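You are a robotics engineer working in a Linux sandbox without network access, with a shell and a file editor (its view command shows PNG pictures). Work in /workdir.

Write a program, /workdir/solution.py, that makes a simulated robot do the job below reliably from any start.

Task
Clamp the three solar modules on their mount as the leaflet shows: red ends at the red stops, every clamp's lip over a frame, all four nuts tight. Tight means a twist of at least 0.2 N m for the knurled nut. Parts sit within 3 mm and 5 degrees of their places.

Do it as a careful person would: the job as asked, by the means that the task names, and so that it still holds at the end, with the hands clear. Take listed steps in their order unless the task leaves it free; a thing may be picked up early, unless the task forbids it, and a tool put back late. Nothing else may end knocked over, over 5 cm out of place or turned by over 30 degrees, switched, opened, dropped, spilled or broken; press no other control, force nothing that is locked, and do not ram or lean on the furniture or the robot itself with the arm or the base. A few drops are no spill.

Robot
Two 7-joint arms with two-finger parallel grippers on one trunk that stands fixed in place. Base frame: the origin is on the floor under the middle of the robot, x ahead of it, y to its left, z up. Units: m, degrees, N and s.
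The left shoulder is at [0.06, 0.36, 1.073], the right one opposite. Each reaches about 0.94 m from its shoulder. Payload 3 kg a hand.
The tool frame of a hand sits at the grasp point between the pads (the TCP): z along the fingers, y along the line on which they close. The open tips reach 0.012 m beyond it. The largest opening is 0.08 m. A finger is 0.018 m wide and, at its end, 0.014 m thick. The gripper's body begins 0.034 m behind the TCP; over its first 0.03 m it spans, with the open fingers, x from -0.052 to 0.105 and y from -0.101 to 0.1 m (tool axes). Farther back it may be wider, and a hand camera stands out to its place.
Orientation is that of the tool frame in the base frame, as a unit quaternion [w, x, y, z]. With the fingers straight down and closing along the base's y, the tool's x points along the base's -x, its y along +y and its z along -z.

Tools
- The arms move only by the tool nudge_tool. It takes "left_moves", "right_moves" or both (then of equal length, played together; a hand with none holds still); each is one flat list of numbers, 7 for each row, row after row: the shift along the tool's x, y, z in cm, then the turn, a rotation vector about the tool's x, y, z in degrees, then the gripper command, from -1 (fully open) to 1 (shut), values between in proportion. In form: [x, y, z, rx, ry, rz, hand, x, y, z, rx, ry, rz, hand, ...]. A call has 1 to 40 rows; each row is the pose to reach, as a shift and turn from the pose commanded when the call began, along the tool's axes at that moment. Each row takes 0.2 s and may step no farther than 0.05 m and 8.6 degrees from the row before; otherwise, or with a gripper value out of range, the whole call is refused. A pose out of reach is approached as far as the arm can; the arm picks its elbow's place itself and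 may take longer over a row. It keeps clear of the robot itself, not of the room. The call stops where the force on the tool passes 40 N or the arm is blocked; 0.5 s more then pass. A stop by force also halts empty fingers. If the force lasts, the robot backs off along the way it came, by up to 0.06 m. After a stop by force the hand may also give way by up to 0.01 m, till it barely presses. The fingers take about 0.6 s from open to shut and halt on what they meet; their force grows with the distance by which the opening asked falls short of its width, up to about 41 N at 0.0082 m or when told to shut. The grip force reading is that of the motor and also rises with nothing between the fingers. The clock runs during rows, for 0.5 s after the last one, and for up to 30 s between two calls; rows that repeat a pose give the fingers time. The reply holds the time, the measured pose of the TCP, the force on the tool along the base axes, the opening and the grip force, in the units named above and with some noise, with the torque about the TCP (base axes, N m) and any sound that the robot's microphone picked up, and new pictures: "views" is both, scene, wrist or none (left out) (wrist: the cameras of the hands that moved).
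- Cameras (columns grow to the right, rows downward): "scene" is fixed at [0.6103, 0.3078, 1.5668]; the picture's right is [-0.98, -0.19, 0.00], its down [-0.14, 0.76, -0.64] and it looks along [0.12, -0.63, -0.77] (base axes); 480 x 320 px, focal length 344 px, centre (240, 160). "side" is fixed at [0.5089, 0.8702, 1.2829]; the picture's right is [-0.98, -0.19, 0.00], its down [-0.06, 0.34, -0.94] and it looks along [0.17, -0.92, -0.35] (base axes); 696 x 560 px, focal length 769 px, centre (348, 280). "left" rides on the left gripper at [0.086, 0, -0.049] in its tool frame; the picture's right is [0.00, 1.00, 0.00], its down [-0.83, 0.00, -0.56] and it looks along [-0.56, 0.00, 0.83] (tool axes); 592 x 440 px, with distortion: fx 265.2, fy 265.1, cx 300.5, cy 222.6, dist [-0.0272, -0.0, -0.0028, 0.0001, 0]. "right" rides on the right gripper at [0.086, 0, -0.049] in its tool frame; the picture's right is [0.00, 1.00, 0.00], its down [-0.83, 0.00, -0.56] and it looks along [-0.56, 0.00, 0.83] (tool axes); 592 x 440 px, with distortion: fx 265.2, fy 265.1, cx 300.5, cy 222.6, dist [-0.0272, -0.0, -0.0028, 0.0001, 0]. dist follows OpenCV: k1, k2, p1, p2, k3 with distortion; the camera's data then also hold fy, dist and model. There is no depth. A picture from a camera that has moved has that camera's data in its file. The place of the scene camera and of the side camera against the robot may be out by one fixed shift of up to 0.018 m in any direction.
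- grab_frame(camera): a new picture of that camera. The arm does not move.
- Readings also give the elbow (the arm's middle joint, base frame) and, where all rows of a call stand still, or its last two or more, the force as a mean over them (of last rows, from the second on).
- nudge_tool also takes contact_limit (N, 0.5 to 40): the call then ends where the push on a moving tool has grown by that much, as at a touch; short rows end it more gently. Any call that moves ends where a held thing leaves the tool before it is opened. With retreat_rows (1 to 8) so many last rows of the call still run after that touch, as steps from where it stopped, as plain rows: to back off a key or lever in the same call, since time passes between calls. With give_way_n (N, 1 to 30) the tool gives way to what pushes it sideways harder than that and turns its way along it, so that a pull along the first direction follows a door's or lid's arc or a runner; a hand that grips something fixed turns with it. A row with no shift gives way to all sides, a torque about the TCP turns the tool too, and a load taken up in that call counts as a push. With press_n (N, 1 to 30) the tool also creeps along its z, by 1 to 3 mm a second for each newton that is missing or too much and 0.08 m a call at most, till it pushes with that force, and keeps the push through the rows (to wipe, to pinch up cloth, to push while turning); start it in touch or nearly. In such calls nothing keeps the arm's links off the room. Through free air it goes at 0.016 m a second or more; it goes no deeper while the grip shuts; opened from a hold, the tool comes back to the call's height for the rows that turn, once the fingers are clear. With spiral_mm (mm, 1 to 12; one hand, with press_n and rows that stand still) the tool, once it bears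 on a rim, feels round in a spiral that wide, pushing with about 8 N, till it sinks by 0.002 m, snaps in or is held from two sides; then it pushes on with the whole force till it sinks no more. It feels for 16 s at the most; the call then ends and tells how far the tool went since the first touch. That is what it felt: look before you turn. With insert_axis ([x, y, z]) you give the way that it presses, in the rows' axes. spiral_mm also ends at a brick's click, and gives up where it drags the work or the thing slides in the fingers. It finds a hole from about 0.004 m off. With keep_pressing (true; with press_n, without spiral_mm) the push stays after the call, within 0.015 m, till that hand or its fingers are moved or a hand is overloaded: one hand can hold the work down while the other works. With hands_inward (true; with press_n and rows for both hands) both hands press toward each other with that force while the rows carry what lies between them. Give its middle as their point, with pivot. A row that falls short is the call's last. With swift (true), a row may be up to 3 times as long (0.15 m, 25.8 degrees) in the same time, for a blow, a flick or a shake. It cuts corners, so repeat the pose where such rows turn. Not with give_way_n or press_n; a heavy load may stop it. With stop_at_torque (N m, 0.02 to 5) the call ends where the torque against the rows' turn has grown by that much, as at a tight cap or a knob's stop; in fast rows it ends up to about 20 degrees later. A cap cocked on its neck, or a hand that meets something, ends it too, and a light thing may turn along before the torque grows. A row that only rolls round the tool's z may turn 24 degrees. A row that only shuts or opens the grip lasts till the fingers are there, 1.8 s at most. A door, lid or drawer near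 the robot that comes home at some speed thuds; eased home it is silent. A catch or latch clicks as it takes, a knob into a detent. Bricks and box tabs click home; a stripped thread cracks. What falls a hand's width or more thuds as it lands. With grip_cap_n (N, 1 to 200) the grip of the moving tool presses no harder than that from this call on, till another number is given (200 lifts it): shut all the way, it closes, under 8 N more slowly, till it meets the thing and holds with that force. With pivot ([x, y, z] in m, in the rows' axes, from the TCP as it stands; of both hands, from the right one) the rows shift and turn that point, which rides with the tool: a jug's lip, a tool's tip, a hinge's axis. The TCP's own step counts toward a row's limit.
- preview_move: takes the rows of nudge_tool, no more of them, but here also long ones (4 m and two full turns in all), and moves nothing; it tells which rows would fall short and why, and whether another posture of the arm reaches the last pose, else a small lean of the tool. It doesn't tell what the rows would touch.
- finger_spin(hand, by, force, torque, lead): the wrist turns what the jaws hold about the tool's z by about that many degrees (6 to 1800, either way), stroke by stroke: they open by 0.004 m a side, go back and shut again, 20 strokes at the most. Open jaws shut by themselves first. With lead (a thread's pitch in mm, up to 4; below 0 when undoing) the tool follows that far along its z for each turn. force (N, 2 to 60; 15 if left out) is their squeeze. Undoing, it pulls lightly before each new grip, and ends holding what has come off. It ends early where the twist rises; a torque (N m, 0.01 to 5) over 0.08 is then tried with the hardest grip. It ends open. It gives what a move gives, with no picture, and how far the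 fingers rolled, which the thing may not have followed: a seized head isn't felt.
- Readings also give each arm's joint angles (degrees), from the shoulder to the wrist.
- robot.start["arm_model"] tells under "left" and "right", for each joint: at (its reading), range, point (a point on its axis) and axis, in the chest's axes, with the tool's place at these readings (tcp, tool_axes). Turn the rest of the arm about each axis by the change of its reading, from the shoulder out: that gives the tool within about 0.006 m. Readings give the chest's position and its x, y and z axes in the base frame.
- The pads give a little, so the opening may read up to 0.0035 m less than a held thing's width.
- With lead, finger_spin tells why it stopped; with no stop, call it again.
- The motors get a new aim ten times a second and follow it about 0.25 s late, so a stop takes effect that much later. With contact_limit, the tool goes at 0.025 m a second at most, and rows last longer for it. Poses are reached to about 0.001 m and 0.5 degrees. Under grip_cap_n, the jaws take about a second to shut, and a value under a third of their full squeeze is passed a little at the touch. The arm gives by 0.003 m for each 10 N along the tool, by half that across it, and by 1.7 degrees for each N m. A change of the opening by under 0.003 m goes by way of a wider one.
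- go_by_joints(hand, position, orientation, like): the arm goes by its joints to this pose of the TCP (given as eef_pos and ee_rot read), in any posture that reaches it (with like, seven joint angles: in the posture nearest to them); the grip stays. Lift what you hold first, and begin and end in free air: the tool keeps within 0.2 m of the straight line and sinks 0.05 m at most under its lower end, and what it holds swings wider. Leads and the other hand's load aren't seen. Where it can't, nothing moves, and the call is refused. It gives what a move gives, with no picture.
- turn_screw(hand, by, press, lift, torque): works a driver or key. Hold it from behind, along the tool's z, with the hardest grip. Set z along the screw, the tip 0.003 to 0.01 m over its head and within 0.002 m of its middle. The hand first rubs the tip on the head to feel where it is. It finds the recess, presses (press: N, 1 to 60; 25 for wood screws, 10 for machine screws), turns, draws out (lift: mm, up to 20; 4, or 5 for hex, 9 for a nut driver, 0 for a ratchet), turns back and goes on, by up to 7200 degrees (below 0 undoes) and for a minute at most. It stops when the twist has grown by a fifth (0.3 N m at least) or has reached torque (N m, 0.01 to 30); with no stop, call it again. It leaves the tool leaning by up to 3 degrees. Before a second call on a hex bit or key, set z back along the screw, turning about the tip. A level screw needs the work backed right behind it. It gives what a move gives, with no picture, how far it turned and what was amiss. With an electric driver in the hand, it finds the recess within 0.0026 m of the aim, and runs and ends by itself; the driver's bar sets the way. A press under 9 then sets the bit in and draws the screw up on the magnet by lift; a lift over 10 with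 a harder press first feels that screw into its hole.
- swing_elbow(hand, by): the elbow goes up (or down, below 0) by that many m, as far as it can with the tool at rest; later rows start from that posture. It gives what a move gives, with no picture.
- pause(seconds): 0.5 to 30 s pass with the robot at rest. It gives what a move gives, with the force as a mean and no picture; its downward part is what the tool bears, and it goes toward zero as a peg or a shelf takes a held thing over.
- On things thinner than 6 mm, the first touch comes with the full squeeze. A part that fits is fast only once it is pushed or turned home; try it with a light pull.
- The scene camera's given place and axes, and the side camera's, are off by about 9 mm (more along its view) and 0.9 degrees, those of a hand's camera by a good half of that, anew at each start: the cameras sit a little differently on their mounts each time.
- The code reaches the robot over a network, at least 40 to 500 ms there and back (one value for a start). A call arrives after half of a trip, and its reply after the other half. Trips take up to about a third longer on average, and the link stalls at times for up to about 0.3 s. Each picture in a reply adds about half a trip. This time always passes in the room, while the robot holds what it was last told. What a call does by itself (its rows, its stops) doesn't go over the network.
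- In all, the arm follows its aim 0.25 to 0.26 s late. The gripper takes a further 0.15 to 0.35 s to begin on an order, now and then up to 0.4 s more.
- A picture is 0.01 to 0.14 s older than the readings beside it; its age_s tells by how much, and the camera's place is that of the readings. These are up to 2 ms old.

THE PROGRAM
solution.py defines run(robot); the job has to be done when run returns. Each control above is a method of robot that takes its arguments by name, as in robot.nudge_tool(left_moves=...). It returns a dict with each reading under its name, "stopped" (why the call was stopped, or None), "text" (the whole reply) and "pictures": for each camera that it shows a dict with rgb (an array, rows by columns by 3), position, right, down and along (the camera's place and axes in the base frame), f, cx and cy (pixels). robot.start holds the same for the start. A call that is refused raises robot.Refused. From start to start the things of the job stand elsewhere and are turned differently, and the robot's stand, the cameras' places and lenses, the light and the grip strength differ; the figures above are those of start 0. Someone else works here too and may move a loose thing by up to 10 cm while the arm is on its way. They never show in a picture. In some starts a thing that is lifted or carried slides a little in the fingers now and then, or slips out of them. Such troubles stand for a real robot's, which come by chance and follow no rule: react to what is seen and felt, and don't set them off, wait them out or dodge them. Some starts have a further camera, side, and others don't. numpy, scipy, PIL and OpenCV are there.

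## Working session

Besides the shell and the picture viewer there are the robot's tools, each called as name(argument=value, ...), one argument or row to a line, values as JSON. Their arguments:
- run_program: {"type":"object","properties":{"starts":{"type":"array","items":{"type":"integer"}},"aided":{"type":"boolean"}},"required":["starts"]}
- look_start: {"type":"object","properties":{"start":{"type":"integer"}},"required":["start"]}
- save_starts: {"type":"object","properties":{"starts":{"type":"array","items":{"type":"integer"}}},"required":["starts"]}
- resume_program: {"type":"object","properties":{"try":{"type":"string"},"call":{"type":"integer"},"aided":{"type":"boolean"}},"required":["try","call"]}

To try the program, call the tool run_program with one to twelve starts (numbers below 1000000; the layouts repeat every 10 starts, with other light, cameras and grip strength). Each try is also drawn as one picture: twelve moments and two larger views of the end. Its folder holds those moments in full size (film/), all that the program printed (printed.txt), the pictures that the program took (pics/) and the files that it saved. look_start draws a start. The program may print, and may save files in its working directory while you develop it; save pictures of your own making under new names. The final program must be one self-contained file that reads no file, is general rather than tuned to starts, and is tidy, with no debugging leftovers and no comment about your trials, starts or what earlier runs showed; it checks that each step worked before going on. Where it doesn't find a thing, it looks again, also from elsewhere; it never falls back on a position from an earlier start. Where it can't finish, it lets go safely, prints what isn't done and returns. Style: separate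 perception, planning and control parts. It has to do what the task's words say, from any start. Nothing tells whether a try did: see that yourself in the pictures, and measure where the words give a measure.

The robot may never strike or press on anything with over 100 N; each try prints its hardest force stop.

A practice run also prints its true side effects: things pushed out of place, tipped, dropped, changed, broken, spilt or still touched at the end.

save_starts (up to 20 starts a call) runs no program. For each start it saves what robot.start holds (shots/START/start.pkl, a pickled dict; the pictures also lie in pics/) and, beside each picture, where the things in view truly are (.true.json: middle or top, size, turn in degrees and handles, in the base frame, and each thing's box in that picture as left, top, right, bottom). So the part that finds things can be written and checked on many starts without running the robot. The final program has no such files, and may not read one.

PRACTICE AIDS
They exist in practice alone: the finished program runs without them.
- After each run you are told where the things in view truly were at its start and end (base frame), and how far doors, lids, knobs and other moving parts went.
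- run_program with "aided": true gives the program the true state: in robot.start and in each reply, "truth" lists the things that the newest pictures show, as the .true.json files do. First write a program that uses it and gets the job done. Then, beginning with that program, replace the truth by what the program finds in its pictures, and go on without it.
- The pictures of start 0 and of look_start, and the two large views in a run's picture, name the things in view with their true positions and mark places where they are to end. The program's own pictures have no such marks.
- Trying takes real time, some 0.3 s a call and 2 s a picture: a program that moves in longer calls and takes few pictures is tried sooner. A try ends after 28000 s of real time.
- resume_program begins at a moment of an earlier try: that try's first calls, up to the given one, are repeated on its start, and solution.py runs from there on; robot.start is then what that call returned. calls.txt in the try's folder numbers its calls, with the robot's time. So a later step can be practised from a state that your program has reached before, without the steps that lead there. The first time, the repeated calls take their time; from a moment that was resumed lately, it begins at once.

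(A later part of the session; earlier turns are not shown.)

```bash
cd /workdir && cat src/c_view.py
```

```text
# ============================================================================
# Perception
# ============================================================================

class Camera:
    """A hand camera: its given pose in the tool frame, and the error of that as a shift and a turn."""

    def __init__(self, picture, tool):
        axes = np.array([picture["right"], picture["down"], picture["along"]], float).T
        self.given = tool.inverse() @ Pose(picture["position"], Rotation.from_matrix(axes).as_matrix())
        self.error = np.zeros(6)
        self.wood = None


def sample(image, pixels):
    flat = np.ascontiguousarray(pixels.reshape(-1, 2), np.float32)
    count = len(flat)
    grid = np.zeros((count // 1024 + 1, 1024, 2), np.float32)
    grid.reshape(-1, 2)[:count] = flat
    values = cv2.remap(image, grid, None, cv2.INTER_LINEAR, borderMode=cv2.BORDER_REPLICATE)
    return values.reshape((-1,) + image.shape[2:])[:count].reshape(pixels.shape[:-1] + image.shape[2:])


class View:
    """One picture of a hand camera, with the tool's pose and opening at that moment."""

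    def __init__(self, picture, camera, tool, opening):
        self.rgb = np.asarray(picture["rgb"], np.float32)
        self.camera, self.tool, self.opening = camera, tool, opening
        self.focal = np.array([picture["f"], picture.get("fy", picture["f"])])
        self.centre = np.array([picture["cx"], picture["cy"]])
        self.distortion = np.array(picture.get("dist", np.zeros(5)), float)
        self.nominal = tool @ camera.given
        self.size = np.array(self.rgb.shape[1::-1])
        self.fingers = finger_solids(opening)

    @property
    def pose(self):
        return self.nominal @ Pose().nudged(self.camera.error)

    def project(self, points):
        """Pixels of points in the base frame; far outside the picture for those that are not in front."""
        local = self.pose.local(points)
        depth = np.maximum(local[..., 2], 1e-3)
        x, y = local[..., 0] / depth, local[..., 1] / depth
        k1, k2, p1, p2, k3 = self.distortion
        r2 = np.minimum(x * x + y * y, 3.0)
        radial = 1 + r2 * (k1 + r2 * (k2 + r2 * k3))
        bent = np.stack([x * radial + 2 * p1 * x * y + p2 * (r2 + 2 * x * x),
                         y * radial + 2 * p2 * x * y + p1 * (r2 + 2 * y * y)], -1)
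        return np.clip(bent * self.focal + self.centre, -2000, 2000)

    def inside(self, pixels, border=3):
        return np.all((pixels >= border) & (pixels < self.size - border - 1), -1)

    @cached_property
    def tones(self):
        """Brightness and two colour differences, lightly smoothed."""
        red, green, blue = np.moveaxis(self.rgb, -1, 0)
        grey = cv2.GaussianBlur(0.15 * red + 0.7 * green + 0.15 * blue, (0, 0), 0.5)
        return np.dstack([grey, cv2.GaussianBlur(0.9 * (red - blue), (0, 0), 0.8),
                          cv2.GaussianBlur(0.4 * (red - green), (0, 0), 0.8)])

    @cached_property
    def warmth(self):
        """Redness against blueness: high on wood, low on metal, whatever the light."""
        smooth = np.log(cv2.GaussianBlur(self.rgb, (0, 0), 0.8) + 6)
        return smooth[..., 0] - smooth[..., 2]

    def shows(self, points, screens=()):
        """Which of these points lie in the picture, and behind neither the fingers nor the screens."""
        free = np.full(self.rgb.shape[:2], 255, np.uint8)
        for solids, frame in ((self.fingers, self.tool), *screens):
            for solid in solids:
                hull = cv2.convexHull(self.project(frame.place(solid.corners)).round().astype(np.int32))
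                cv2.fillConvexPoly(free, hull, 0)
        pixels = self.project(points)
        return self.inside(pixels) & (sample(cv2.erode(free, np.ones((3, 3))), pixels) > 250)

    def sharpness(self, points):
        """Grows with the pixels that a level patch at each point covers."""
        sight = self.pose.p - points
        return (sight[..., 2] / np.linalg.norm(sight, axis=-1) ** 3 / 20) ** 2


class Outline:
    """The edges of a shape at a pose as one view should show them."""

    def __init__(self, view, shape, pose, screens=()):
        eye = view.pose.p
        points, tangents, inwards, shades, weights = shape.seen_from(pose.local(eye))
        placed = pose.place(points)
        pixels = view.project(placed)
        along = view.project(pose.place(points + 1e-4 * tangents)) - pixels
        across = unit(along)[:, ::-1] * [1, -1]
        inward = np.sum(across * (view.project(pose.place(points + 1e-4 * inwards)) - pixels), 1)
        keep = view.inside(pixels) & (np.abs(inward) > 1e-6)
        for solid in view.fingers:
            keep &= ~solid.hides(view.tool.local(placed), view.tool.local(eye), 0.001)
        for solids, frame in screens:
            for solid in solids:
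                keep &= ~solid.hides(frame.local(placed), frame.local(eye), 0.0003)
        self.view = view
        self.share = weights[keep].sum() / max(weights.sum(), 1e-9)
        self.points, self.pixels, self.shades, self.weights = points[keep], pixels[keep], shades[keep], weights[keep]
        self.normals = (across * np.sign(inward)[:, None])[keep]

    def steps(self, reach, shift=0.0):
        """Offsets along the normals, and how clear a step of the expected shade each point has there."""
        offsets = np.arange(-reach - 1, reach + 1.01, 0.5)
        lines = (self.pixels + shift)[:, None] + offsets[:, None] * self.normals[:, None]
        sideways = (self.normals[:, ::-1] * [1, -1])[:, None]
        tones = sum(sample(self.view.tones, lines + k * sideways) for k in (-1, 0, 1)) / 3
        rise = tones[:, 2:] - tones[:, :-2]
        level = tones[..., 0].mean(1, keepdims=True) + 25
        signed = np.maximum(rise[..., 0] * self.shades[:, None], 0)
        size = np.where(self.shades[:, None] == EITHER, np.linalg.norm(rise, axis=-1), signed)
        return offsets[1:-1], size / level

    def match(self, reach, shift=0.0):
        """The pixel of the best step near each point, and how clear that step is."""
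        offsets, size = self.steps(reach, shift)
        middle = size[:, 1:-1]
        peaks = np.where((middle >= size[:, :-2]) & (middle >= size[:, 2:]), middle, 0)
        best = np.argmax(np.sqrt(peaks) * np.exp(-0.5 * (offsets[1:-1] / reach) ** 2), 1)
        rows = np.arange(len(best))
        before, here, after = (size[rows, best + k] for k in range(3))
        fine = np.clip(0.5 * (before - after) / np.minimum(before - 2 * here + after, -1e-9), -0.5, 0.5)
        offset = offsets[best + 1] + 0.5 * fine
        return self.pixels + shift + offset[:, None] * self.normals, clearness(peaks[rows, best])


def clearness(step, half=0.04):
    return step ** 2 / (step ** 2 + half ** 2)


def robust_fit(misses, weights, sizes, loose, spread, gone=0.0):
    """The step that makes the misses (pixels) small.

    `sizes` are its units; `loose` tells how far it may well lead, together with the way already gone.
    """
    step = np.zeros(len(sizes))
    first = misses(step)
    slopes = np.array([(misses(0.01 * delta) - first) / 0.01 for delta in np.diag(sizes)]).T
    pull = np.diag((np.asarray(sizes) / loose) ** 2)
    for scale in (4, 2, 1, 1, 1):
        trust = weights / (1 + ((first + slopes @ step) / (scale * spread)) ** 2) / spread ** 2
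        step = -np.linalg.solve(slopes.T @ (slopes * trust[:, None]) + pull, slopes.T @ (first * trust) + pull @ (gone / sizes))
    return step * sizes


class Grid:
    """A level raster in a frame: rows along its x, columns along its y."""

    def __init__(self, frame, x, y, cell):
        self.frame, self.cell = frame, cell
        self.x, self.y = np.arange(*x, cell), np.arange(*y, cell)

    def points(self, z=0.0):
        x, y = np.meshgrid(self.x, self.y, indexing="ij")
        return self.frame.place(np.dstack([x, y, np.full(x.shape, z)]))

    def point(self, row, column, z=0.0):
        return self.frame.place([self.x[0] + row * self.cell, self.y[0] + column * self.cell, z])


def band_pass(image, fine, coarse):
    return cv2.GaussianBlur(image, (0, 0), fine) - cv2.GaussianBlur(image, (0, 0), coarse)


def mount_pattern(yaw, cell):
    """The rails' tops from above: light, with dark lines, spacers and stops."""
    points = Grid(Pose(R=about_z(-yaw)), span(0, 0.2), span(0, 0.32), cell / 2).points()
    x, y = np.abs(points[..., 0]), np.abs(points[..., 1])
    from_slot = np.abs(wrap(y, PITCH))
    rails = (y < RAIL_LENGTH / 2) & ((x < RAILS[1][1]) | ((x > RAILS[2][0]) & (x < RAILS[2][1])))
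    lines = (x < GROOVE_WIDTH / 2) | (np.abs(x - GROOVES[2]) < GROOVE_WIDTH / 2)
    spacers = (np.abs(x - GROOVES[2]) < SPACER_SIZE[0] / 2) & (from_slot > (PITCH - SPACER_SIZE[1]) / 2)
    stops = (np.abs(x - STOP_X) < STOP_SIZE[0] / 2) & (from_slot < STOP_SIZE[1] / 2) & (y < STUDS[-1])
    pattern = np.where(rails, np.where(lines | spacers | stops, -1, 1), 0.3).astype(np.float32)
    return band_pass(cv2.resize(pattern, None, fx=0.5, fy=0.5, interpolation=cv2.INTER_AREA), 0.7, 5)


def rough_mount(view):
    """Where the mount's pattern matches a wide view best, and how well."""
    cell = 0.002
    grid = Grid(Pose(), (0.5, 1.1), (-0.65, 0.4), cell)
    green = np.log(view.rgb[..., 1] + 20)
    patterns = [(yaw, mount_pattern(yaw, cell)) for yaw in range(-24, 25, 3)]
    best = (-1, None)
    for z in np.arange(0.71, 0.84, 0.012):
        image = band_pass(sample(green, view.project(grid.points(z))), 0.7, 5)
        image += np.random.default_rng(0).normal(0, 0.02, image.shape).astype(np.float32)
        for yaw, pattern in patterns:
            _, score, _, (column, row) = cv2.minMaxLoc(cv2.matchTemplate(image, pattern, cv2.TM_CCOEFF_NORMED))
            if score > best[0]:
                middle = grid.point(row + pattern.shape[0] / 2, column + pattern.shape[1] / 2, z)
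                best = (score, Pose(middle, about_z(yaw)))
    return best[::-1]


def best_shift(outline, reach):
    """The shift in the picture, up to `reach` pixels, that lays an outline best on what is there, and its score."""
    offsets, size = outline.steps(1.5 * reach)
    clear = clearness(cv2.blur(size.astype(np.float32), (3, 1)), 0.08) * outline.weights[:, None]
    shifts = np.array(list(itertools.product(np.arange(-reach, reach + 1), repeat=2)), float)
    columns = np.round((shifts @ outline.normals.T - offsets[0]) / 0.5).astype(int)
    scores = clear[np.arange(len(clear)), columns].sum(1) / outline.weights.sum()
    return shifts[np.argmax(scores)], scores.max()


def misses_of(outlines, matches, pose):
    return np.concatenate([np.sum((outline.view.project(pose.place(outline.points)) - found) * outline.normals, 1)
                           for outline, (found, _) in zip(outlines, matches)])


def weights_of(outlines, matches):
    return np.concatenate([outline.weights * clear for outline, (_, clear) in zip(outlines, matches)])


def calibrate(views, mount, mount_known=False):
    """Fits the error of the views' camera, and the mount's pose unless it is known.

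    Returns that pose and the share of the mount's edges that were found in their places.
    """
    camera = views[0].camera
    sizes = np.array([0.001] * 3 + [0.2] * 3 + [0.001] * 3 + [0.2])
    loose = np.array([0.003] * 3 + [0.3] * 3 + [1e-7 if mount_known else 0.01] * 3 + [1e-5 if mount_known else 2])
    for search, reach in ((18, 4), (8, 3), (0, 3), (0, 2), (0, 2)):
        outlines = [Outline(view, MOUNT, mount) for view in views]
        outlines = [outline for outline in outlines if outline.share > 0.3]
        matches = [outline.match(reach, best_shift(outline, search)[0] if search else 0.0) for outline in outlines]
        error = camera.error

        def misses(step):
            camera.error = error + step[:6]
            return misses_of(outlines, matches, mount.nudged(np.r_[step[6:9], 0, 0, step[9]]))

        step = robust_fit(misses, weights_of(outlines, matches), sizes, loose, 0.15 * reach)
        left = misses(step)
        mount = mount.nudged(np.r_[step[6:9], 0, 0, step[9]])
    return mount, np.sum(weights_of(outlines, matches) * (np.abs(left) < 0.8)) / sum(o.weights.sum() for o in outlines)


POSE_UNITS = np.array([0.001] * 3 + [2.0] * 3)
LYING_FLAT = np.array([0.01, 0.01, 0.0003, 1e-3, 1e-3, 30])


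def agreement(outlines, half=0.04):
    """The share of the outlines at which the pictures show a step, from 0 to 1."""
    total = sum(outline.weights.sum() for outline in outlines)
    found = 0.0
    for outline in outlines:
        _, size = outline.steps(2.5)
        here = size[:, 4:7].max(1)
        found += np.sum(outline.weights * clearness(here, half) * here / (size.max(1) + 1e-6))
    return found / max(total, 1e-9)


def fit_pose(views, shape, pose, loose=LYING_FLAT, reaches=(4, 3, 2, 2), screens=()):
    """The pose near the given one at which a shape's edges lie on the pictures', and their agreement."""
    gone = np.zeros(6)
    for reach in (*reaches, None):
        outlines = [Outline(view, shape, pose, screens) for view in views]
        outlines = [outline for outline in outlines if outline.share > 0.25]
        if not outlines or reach is None:
            return pose, agreement(outlines)
        matches = [outline.match(reach) for outline in outlines]
        step = robust_fit(lambda step: misses_of(outlines, matches, pose.nudged(step)),
                          0.3 * weights_of(outlines, matches), POSE_UNITS, loose, 0.2 * reach, gone)
        pose, gone = pose.nudged(step), gone + step
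```

```bash
cd /workdir && cat src/d_find.py dev/common.py dev/t_mount0.py dev/t_find.py dev/t_map.py dev/collect.py
```

```text
@dataclass(eq=False)
class Part:
    kind: Kind
    pose: Pose
    score: float = 1.0


WOOD_TO_METAL = 0.22
GOOD_FIT = 0.45


def rails_of(mount):
    return [(MOUNT.solids[:3], mount)]


def learn_wood(views, mount):
    """Notes how warm the table's wood looks to the views' camera."""
    points = Grid(mount, (-0.26, -0.11), (-0.4, 0.3), 0.005).points(-RAIL_HEIGHT)
    views[0].camera.wood = np.median(np.concatenate(
        [sample(view.warmth, view.project(points))[view.shows(points)] for view in views]))


def strangeness(views, points, screens=()):
    """For each point, how unlike wood it looks (0 to 1) in the views that show it, and whether any does."""
    total, weight = 0.0, 1e-9
    for view in views:
        cold = (view.camera.wood - sample(view.warmth, view.project(points))) / WOOD_TO_METAL
        sharp = view.shows(points, screens) * view.sharpness(points)
        total, weight = total + sharp * np.clip(np.maximum(cold, -cold - 0.8), 0, 1), weight + sharp
    return (total / weight).astype(np.float32), (weight > 0.003).astype(np.float32)


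def stand_out(strange, seen, inner, outer):
    """How much stranger a patch is than the band around it, for each place of the patch."""
    def mean(mask):
        mask = mask.astype(np.float32) / mask.sum()
        cover = cv2.filter2D(seen, -1, mask, borderType=cv2.BORDER_CONSTANT)
        return cv2.filter2D(strange * seen, -1, mask, borderType=cv2.BORDER_CONSTANT) / (cover + 0.05), cover
    (patch, cover), (band, _) = mean(inner), mean(outer & ~inner)
    return (patch - band) * (cover > 0.4)


def peaks(scores, least, apart, most):
    scores = scores.copy()
    for _ in range(most):
        _, score, _, (column, row) = cv2.minMaxLoc(scores)
        if score < least:
            return
        yield row, column
        cv2.circle(scores, (column, row), apart, 0, -1)


def sharpest(views, point, screens=(), most=3):
    showing = [view for view in views if view.shows(point[None], screens)[0]]
    return sorted(showing, key=lambda view: -view.sharpness(point))[:most]


def slide_into_place(view, shape, pose, reach, screens=()):
    """The pose moved level by up to `reach` to where its outline fits the picture best, and that fit."""
    outline = Outline(view, shape, pose, screens)
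    if outline.share < 0.25:
        return pose, 0.0
    slopes = (view.project(pose.p + 0.001 * np.eye(3)[:2]) - view.project(pose.p)).T / 0.001
    shift, score = best_shift(outline, int(np.clip(reach * np.linalg.norm(slopes, 2), 3, 24)))
    return pose.shifted(np.r_[np.linalg.solve(slopes, shift), 0]), score


def best_part(views, kind, poses, reach, screens=(), loose=LYING_FLAT, tries=3):
    """The best fit of a kind of part that starts from any of these poses."""
    slid = sorted((slide_into_place(views[0], kind.shape, pose, reach, screens) for pose in poses), key=lambda s: -s[1])
    fits = [fit_pose(views, kind.shape, pose, loose, screens=screens) for pose, _ in slid[:tries]]
    return Part(kind, *max(fits, key=lambda fit: fit[1]))


def darkness(views, part):
    """A small part's top against the table around it: well under 1 for a black one."""
    ratios = []
    for view in views:
        top, around = (np.median(sample(view.tones, view.project(part.pose.place(ring(radius, 0))))[:, 0])
                       for radius in (0.007, 0.04))
        ratios.append(top / around)
    return min(ratios)


def find_modules(views, grid, strange, seen, screens):
    yaws = np.arange(0, 180, 6)
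    scores = []
    for yaw in yaws:
        points = np.abs(Grid(Pose(R=about_z(-yaw)), span(0, 0.18), span(0, 0.18), grid.cell).points())
        inner, outer = ((points[..., 0] < MODULE_SIZE[0] / 2 + rim) & (points[..., 1] < MODULE_SIZE[1] / 2 + rim)
                        for rim in (0, 0.012))
        scores.append(stand_out(strange, seen, inner, outer))
    for row, column in peaks(np.max(scores, 0), 0.5, 25, 6):
        middle = grid.point(row, column, MODULE.height)
        yaw = grid.frame.yaw + yaws[np.argmax([score[row, column] for score in scores])]
        near = sharpest(views, middle, screens)
        poses = [Pose(middle, about_z(yaw + flip + turn)) for flip in (0, 180) for turn in (-3, 0, 3)]
        if near:
            yield best_part(near, MODULE, poses, 0.008, screens)


def find_small_parts(views, grid, strange, seen, screens):
    radius = np.linalg.norm(Grid(Pose(), span(0, 0.05), span(0, 0.05), grid.cell).points(), axis=-1)
    for row, column in peaks(stand_out(strange, seen, radius < 0.013, radius < 0.024), 0.2, 10, 20):
        near = sharpest(views, grid.point(row, column, NUT.height), screens)
        found = []
        for kind in SMALL_KINDS if near else ():
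            middle = grid.point(row, column, kind.height)
            poses = [Pose(middle, about_z(yaw)) for yaw in np.arange(0, max(kind.period, 1), 12)]
            found.append(best_part(near, kind, poses, 0.007, screens))
        if found:
            yield found, near


def find_parts(views, mount, x, y):
    """The parts that lie on the table in this stretch of the mount's frame."""
    grid = Grid(mount.raised(-RAIL_HEIGHT), x, y, 0.002)
    screens = rails_of(mount)
    points = grid.points(0.015)
    strange, seen = strangeness(views, points, screens)
    for solid in MOUNT.solids[-2:]:
        seen[solid.distance(mount.local(grid.points(0.01))) < 0.002] = 0
    parts = [part for part in find_modules(views, grid, strange, seen, screens) if part.score > GOOD_FIT]
    for part in parts:
        seen[part.kind.shape.solids[0].distance(part.pose.local(grid.points(0.01))) < 0.002] = 0
    return parts, list(find_small_parts(views, grid, strange, seen, screens))
import sys,glob,pickle,time,os
sys.path.insert(0,'/workdir/dev')
from showlog import montage,label
def load(parts=None):
    ns={'__name__':'sol'}
    import types
    m=types.ModuleType('sol');sys.modules['sol']=m
    for f in sorted(glob.glob('/workdir/src/[a-z]_*.py')):
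        if parts and os.path.basename(f)[0] not in parts: continue
        exec(compile(open(f).read(),f,'exec'),m.__dict__)
    return m
LOGS=sorted(glob.glob('/workdir/runs/01[34]*/log.pkl'))
from common import *
S=load('abcd'); globals().update({k:v for k,v in vars(S).items() if not k.startswith('__')})
def q2R(q): return Rotation.from_quat([q[1],q[2],q[3],q[0]]).as_matrix()
def mkcam(l):
    r=l['read'];s=l['side'];return Camera(l['pic'],Pose(r[s+'_eef_pos'],q2R(r[s+'_ee_rot'])))
def mkview(l,cam):
    r=l['read'];s=l['side']
    return View(l['pic'],cam,Pose(r[s+'_eef_pos'],q2R(r[s+'_ee_rot'])),r[s+'_opening'])
def draw(v,outs,sc=2,fing=False):
    im=cv2.resize(v.rgb.astype(np.uint8),None,fx=sc,fy=sc,interpolation=cv2.INTER_CUBIC)
    for o in outs:
        for p,s in zip(o.pixels,o.shades):
            x,y=np.round((p+0.5)*sc-0.5).astype(int); cv2.circle(im,(x,y),1 if sc>2 else 0,{-1:(0,255,0),0:(255,255,0),1:(0,255,255)}[int(s)],-1)
    if fing:
        for so in v.fingers:
            h=cv2.convexHull(((v.project(v.tool.place(so.corners))+0.5)*sc).astype(np.int32)); cv2.polylines(im,[h],True,(255,0,255),1)
    return np.ascontiguousarray(im[::-1,::-1])
if __name__=='__main__':
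    L=pickle.load(open('runs/013_start0/log.pkl','rb'))['log']
    cam=Camera(); x=np.load('dev/he0.npy'); cam.error=np.r_[x[:3],np.degrees(x[3:])]
    M=Pose([0.7897,-0.2302,0.770])
    vs=[mkview(L[i],cam) for i in (4,5)]
    montage([draw(v,[Outline(v,MOUNT,M)],3,True) for v in vs][:1],1,'view/a.png')
from t_mount0 import *
cal=pickle.load(open('dev/cal.pkl','rb'))
NAMES={'solar module':0.754,'mid clamp':0.755,'end clamp':0.758,'knurled nut':0.757}
def truepose(t):
    R=about_z(t['yaw']+(90 if t['name']=='solar module' else 0));p=np.array([*t['centre'][:2],NAMES[t['name']]])
    if t['name']=='end clamp': p=p-R[:,0]*0.0035
    return Pose(p,R)
if __name__=='__main__':
  rows=[]
  for f in LOGS:
    X=pickle.load(open(f,'rb'));L=X['log'];cam=mkcam(L[0]);cam.error=cal[f][2];M=Pose(*cal[f][:2])
    vs=[mkview(l,cam) for l in L[:10]];learn_wood(vs,M)
    t0=time.time();mods,small=find_parts(vs,M,(-0.29,0.2),(-0.47,0.37));dt=time.time()-t0
    T=[(t['name'],truepose(t)) for t in X['truth']];out=[]
    for m in mods:
        n,P=min(T,key=lambda t:np.linalg.norm(t[1].p-m.pose.p));out.append('%.2f/%.1f/%.0f'%(m.score,np.linalg.norm((P.p-m.pose.p)[:2])*1000,wrap(P.yaw-m.pose.yaw)))
    for fd,near in small:
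        n,P=min(T,key=lambda t:np.linalg.norm(t[1].p-fd[2].pose.p))
        if np.linalg.norm(P.p-fd[2].pose.p)>0.015: n='none'
        k=[p for p in fd if p.kind.name==n]
        e=(np.linalg.norm((P.p-k[0].pose.p)[:2])*1000,wrap(P.yaw-k[0].pose.yaw,k[0].kind.period) if k[0].kind.period else 0) if k else (0,0)
        rows.append((f[-15:-8],n,[p.score for p in fd],darkness(near,fd[1]),e,fd[2].pose.p))
    print(f[-15:-8],'%.1fs'%dt,out,len(small),sum(r[0]==f[-15:-8] and r[1]!='none' for r in rows))
  for j,n in enumerate(['mid clamp','end clamp','knurled nut','none']):
    R=[r for r in rows if r[1]==n];A=np.array([r[2] for r in R])
    print(n,len(R),'min',A.min(0).round(2),'max',A.max(0).round(2),'dark',np.percentile([r[3] for r in R],[0,50,100]).round(2))
    for r in R:
        if (j<3 and (r[2][j]-max(np.delete(r[2],j))<0.08 or r[4][0]>1.5 or abs(r[4][1])>3)) or (j==3 and max(r[2])>0.38): print('    ',r[0],np.round(r[2],2),round(r[3],2),np.round(r[4],1),r[5].round(3))
from t_mount0 import *
cal=pickle.load(open('dev/cal.pkl','rb'))
ims=[]
for f in LOGS:
    X=pickle.load(open(f,'rb'));L=X['log'];cam=mkcam(L[0]);cam.error=cal[f][2];M=Pose(*cal[f][:2])
    vs=[mkview(l,cam) for l in L[:10]]
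    g=Grid(M.raised(-0.03),(-0.32,0.30),(-0.55,0.45),0.002);P=g.points(0.015)
    row=[];num=0;den=1e-6
    rail=M.place(np.array([[x,y,0] for x in (-0.01,0.01,-0.069,0.069,-0.058,0.058) for y in np.linspace(-0.14,0.14,30)]))
    inner=(np.abs(g.x[:,None]+0.08)<0.18)&(np.abs(g.y[None]+0.05)<0.37)
    for v in vs:
        ok=v.shows(P,[(MOUNT.solids[:3],M)]);c=sample(v.warmth,v.project(P));r=sample(v.warmth,v.project(rail))[v.shows(rail)]
        w=np.median(c[ok&inner]);gr=np.median(r)
        row.append('%.2f/%.2f'%(w,gr))
        wt=ok*v.sharpness(P);num=num+wt*np.clip((w-c)/(w-gr),-0.3,1.3);den=den+wt
    print(f[-15:-8],*row)
    ims.append(label(np.dstack([np.clip(num/den*200+30,0,255).astype(np.uint8)[::-1,::-1]]*3),f[-15:-8]))
montage(ims[:12],3,'view/a.png',1.15)
import numpy as np, cv2, pickle
from scipy.spatial.transform import Rotation as Rot
DOWN=np.diag([-1.,1.,-1.])
def Rz(d): return Rot.from_euler('z',d,degrees=True).as_matrix()
def Ry(d): return Rot.from_euler('y',d,degrees=True).as_matrix()
def q2R(q): return Rot.from_quat([q[1],q[2],q[3],q[0]]).as_matrix()
def G(w): return 1-2*w/0.08
SH={'left':np.array([0.06,0.36,1.073]),'right':np.array([0.06,-0.36,1.073])}
def wrist(side,p,R):
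    f=p-0.207*R[:,2]-SH[side]; a=f@R[:,2]; b=np.sqrt(f@f-a*a)
    return np.hypot(a,b-0.088)
LOG=[]
class Arm:
    def __init__(s,robot,side):
        s.r=robot;s.side=side;s.last=robot.start
        s.p=np.array(s.last[side+'_eef_pos']);s.R=q2R(s.last[side+'_ee_rot']);s.g=-1
    def rows(s,p,R,g=None,n=None):
        if g is not None: s.g=g
        d=s.R.T@(p-s.p);rv=Rot.from_matrix(s.R.T@R).as_rotvec(degrees=True)
        n=n or int(max(1,np.ceil(np.linalg.norm(d)/0.045),np.ceil(np.linalg.norm(rv)/8)))
        rows=[]
        for i in list(range(1,n+1))+[n]: rows+=list(d*100*i/n)+list(rv*i/n)+[s.g]
        s.p,s.R=np.array(p),R
        return [float(x) for x in rows]
    def go(s,p,R,tag=None,g=None):
        p=np.array(p,float)
        s.last=L=s.r.nudge_tool(**{s.side+'_moves':s.rows(p,R,g)},**({'views':'wrist'} if tag else {}))
        mp=np.array(L[s.side+'_eef_pos'])
        if L["stopped"] or any("reach" in k for k in L): print(tag,np.round(mp,3),np.round((mp-p)*1000,1),'w %.3f'%wrist(s.side,p,R),L[s.side+'_joint angles'],L['clock'],L['stopped'],[k for k in L if 'reach' in k])
        if L['stopped']: s.p,s.R=mp,q2R(L[s.side+'_ee_rot'])
        if tag: LOG.append(dict(tag=tag,side=s.side,pic=L['pictures'][s.side],truth=L.get('truth'),read={k:v for k,v in L.items() if k not in('pictures','truth')}))
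    def view(s,target,az,pitch,d,tag):
        R=Rz(az)@Ry(34-pitch)@DOWN
        along=R@np.array([-0.56,0,0.83])
        s.go(np.array(target)-d*along-R@np.array([0.086,0,-0.049]),R,tag)
def run(robot):
    r=Arm(robot,'right');l=Arm(robot,'left')
    truth=robot.start['truth']
    pl,pr=np.array([0.42,0.33,1.10]),np.array([0.60,-0.27,1.02])
    l.last=r.last=robot.nudge_tool(left_moves=l.rows(pl,DOWN,n=10),right_moves=r.rows(pr,DOWN,n=10))
    My=-0.2
    r.go(pr,DOWN,'over')
    r.view((0.66,My-0.26,0.74),-10,20,0.26,'nr')
    r.view((0.81,My-0.27,0.74),-10,28,0.26,'fr')
    r.view((0.79,My,0.77),65,34,0.21,'mr')
    r.view((0.79,My,0.77),0,26,0.19,'mc')
    r.view((0.79,My,0.77),-65,34,0.21,'ml')
    r.view((0.66,My,0.74),0,15,0.24,'nm')
    r.view((0.66,My+0.22,0.74),15,22,0.26,'nl')
    r.view((0.81,My+0.23,0.74),25,42,0.27,'fl')
    r.view((0.79,My,0.77),0,55,0.22,'mlow')
    rng=np.random.default_rng(int(abs(robot.start['left_eef_pos'][0])*1e4))
    todo=[]
    for name,n in (('solar module',2),('mid clamp',2),('end clamp',2),('knurled nut',2)):
        c=[t for t in truth if t['name']==name and wrist('right',np.array(t['centre'])+[0,0,0.06],DOWN)<0.715 and t['centre'][1]>-0.54 and t['centre'][1]<0.08]
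        todo+=[c[i] for i in rng.permutation(len(c))[:n]]
    todo.sort(key=lambda t:-t['centre'][1])
    for t in todo:
        yaw=t['yaw']+(90 if t['name']=='solar module' else 0)
        yaw=(yaw+70)%180-70 if t['name']!='knurled nut' else rng.uniform(-20,50)
        R=Rz(yaw)@DOWN
        p=np.array([t['centre'][0],t['centre'][1],0.825])
        if t['name']=='solar module': p=p+R[:,0]*0.022
        if abs(Rot.from_matrix(r.R.T@R).magnitude())>2.9: r.go(r.p,Rz(20)@DOWN)
        r.go(p,R,'close '+t['name'],g=G(0.075 if t['name']=='solar module' else 0.046))
    r.go([0.6,-0.3,0.95],DOWN); r.go([0.45,-0.42,1.05],DOWN)
    l.view((0.76,My+0.06,0.77),-40,44,0.25,'L1')
    l.view((0.76,My+0.10,0.77),-90,40,0.25,'L2')
    l.view((0.80,My+0.22,0.74),-10,40,0.26,'L3')
    pickle.dump(dict(log=LOG,truth=truth,start={k:v for k,v in robot.start.items()}),open('log.pkl','wb'))
```

```bash
cd /workdir && cat dev/showlog.py && python dev/showlog.py runs/013_start0/log.pkl 0.7 4 0 1 2 3 4 5 6 7 8 9 10 12 2>&1 | tail -3; ls runs
```

```text
import sys,pickle,cv2,numpy as np
def montage(ims,nc,out,sc=1.0):
    ims=[cv2.resize(np.ascontiguousarray(i),None,fx=sc,fy=sc,interpolation=cv2.INTER_CUBIC if sc>1 else cv2.INTER_AREA) if sc!=1 else i for i in ims]
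    h=max(i.shape[0] for i in ims);w=max(i.shape[1] for i in ims)
    ims=[cv2.copyMakeBorder(i if i.ndim==3 else cv2.cvtColor(i,cv2.COLOR_GRAY2RGB),0,h-i.shape[0],0,w-i.shape[1],0) for i in ims]
    while len(ims)%nc: ims.append(ims[0]*0)
    cv2.imwrite(out,np.vstack([np.hstack(ims[i:i+nc]) for i in range(0,len(ims),nc)])[:,:,::-1])
def label(im,t):
    im=np.ascontiguousarray(im);cv2.putText(im,str(t),(5,18),0,0.6,(255,255,0),2);return im
if __name__=='__main__':
    L=pickle.load(open(sys.argv[1],'rb'))['log']
    idx=eval(sys.argv[4]) if len(sys.argv)>4 else range(len(L))
    montage([label(L[i]['pic']['rgb'][::-1,::-1],'%d %s'%(i,L[i]['tag'])) for i in idx],int(sys.argv[3]),'view/a.png',float(sys.argv[2]))
    montage([label(L[i]['pic']['rgb'][::-1,::-1],'%d %s'%(i,L[i]['tag'])) for i in idx],int(sys.argv[3]),'view/a.png',float(sys.argv[2]))
                                                                                   ^^^
TypeError: 'int' object is not iterable
002_start1
003_start0
004_start0
005_start0
006_start0
007_start0
008_start0
009_start0
010_start0
011_start0
012_start0
013_start0
013_start1
013_start8
014_start2
014_start21
014_start3
014_start30
014_start4
014_start46
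014_start5
014_start58
014_start6
014_start69
014_start7
014_start9
```

View /workdir/start0/pics/000_side.png

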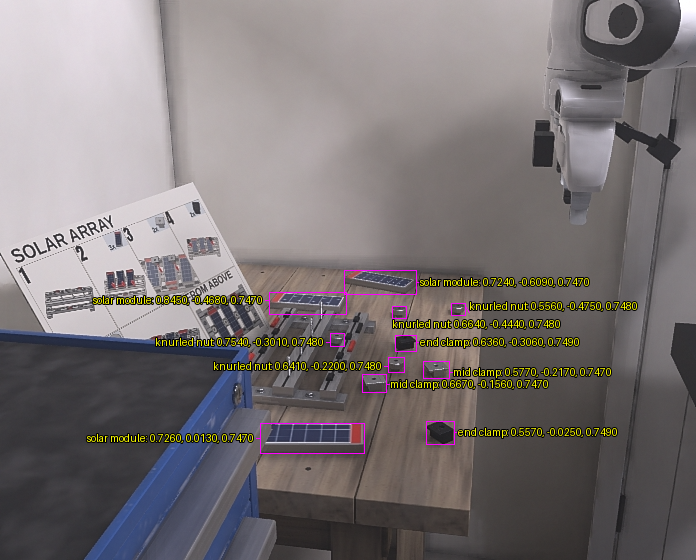

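```bash
cd /workdir && python dev/showlog.py runs/013_start0/log.pkl 0.75 4 "[0,1,2,3,4,5,6,7,8,9,10,12]"
```

```text
(no output)
```

View /workdir/view/a.png

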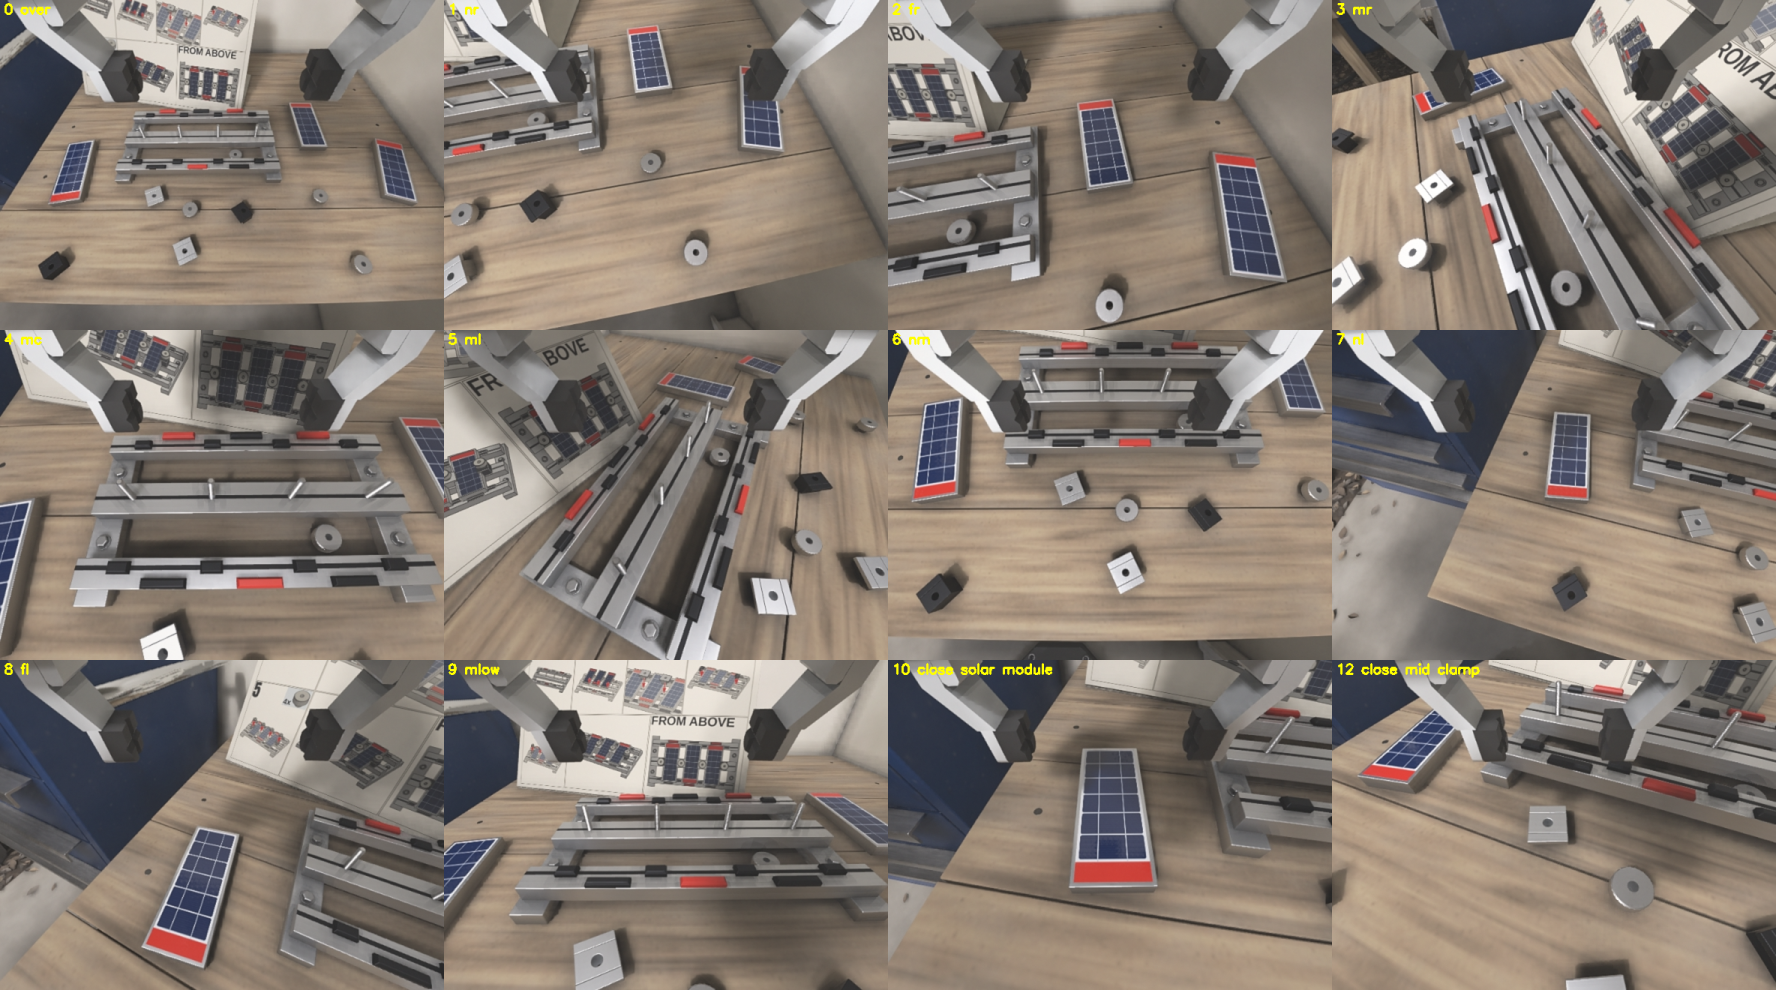

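```bash
cd /workdir && python dev/t_map.py | cut -c1-130 | head -4
```

```text
_start0 0.25/0.04 0.24/0.03 0.23/0.02 0.25/0.01 0.22/0.03 0.23/0.03 0.25/0.04 0.25/0.04 0.24/0.04 0.22/0.04
_start1 0.22/0.00 0.22/-0.01 0.21/-0.02 0.21/-0.02 0.20/-0.01 0.20/0.00 0.22/0.01 0.22/0.01 0.21/0.01 0.20/0.01
_start8 0.26/0.04 0.26/0.04 0.24/0.02 0.25/0.01 0.21/0.03 0.24/0.04 0.26/0.05 0.26/0.05 0.24/0.05 0.17/0.05
_start2 0.18/-0.04 0.17/-0.04 0.16/-0.06 0.17/-0.06 0.15/-0.05 0.16/-0.04 0.17/-0.03 0.17/-0.03 0.16/-0.04 0.16/-0.03
```

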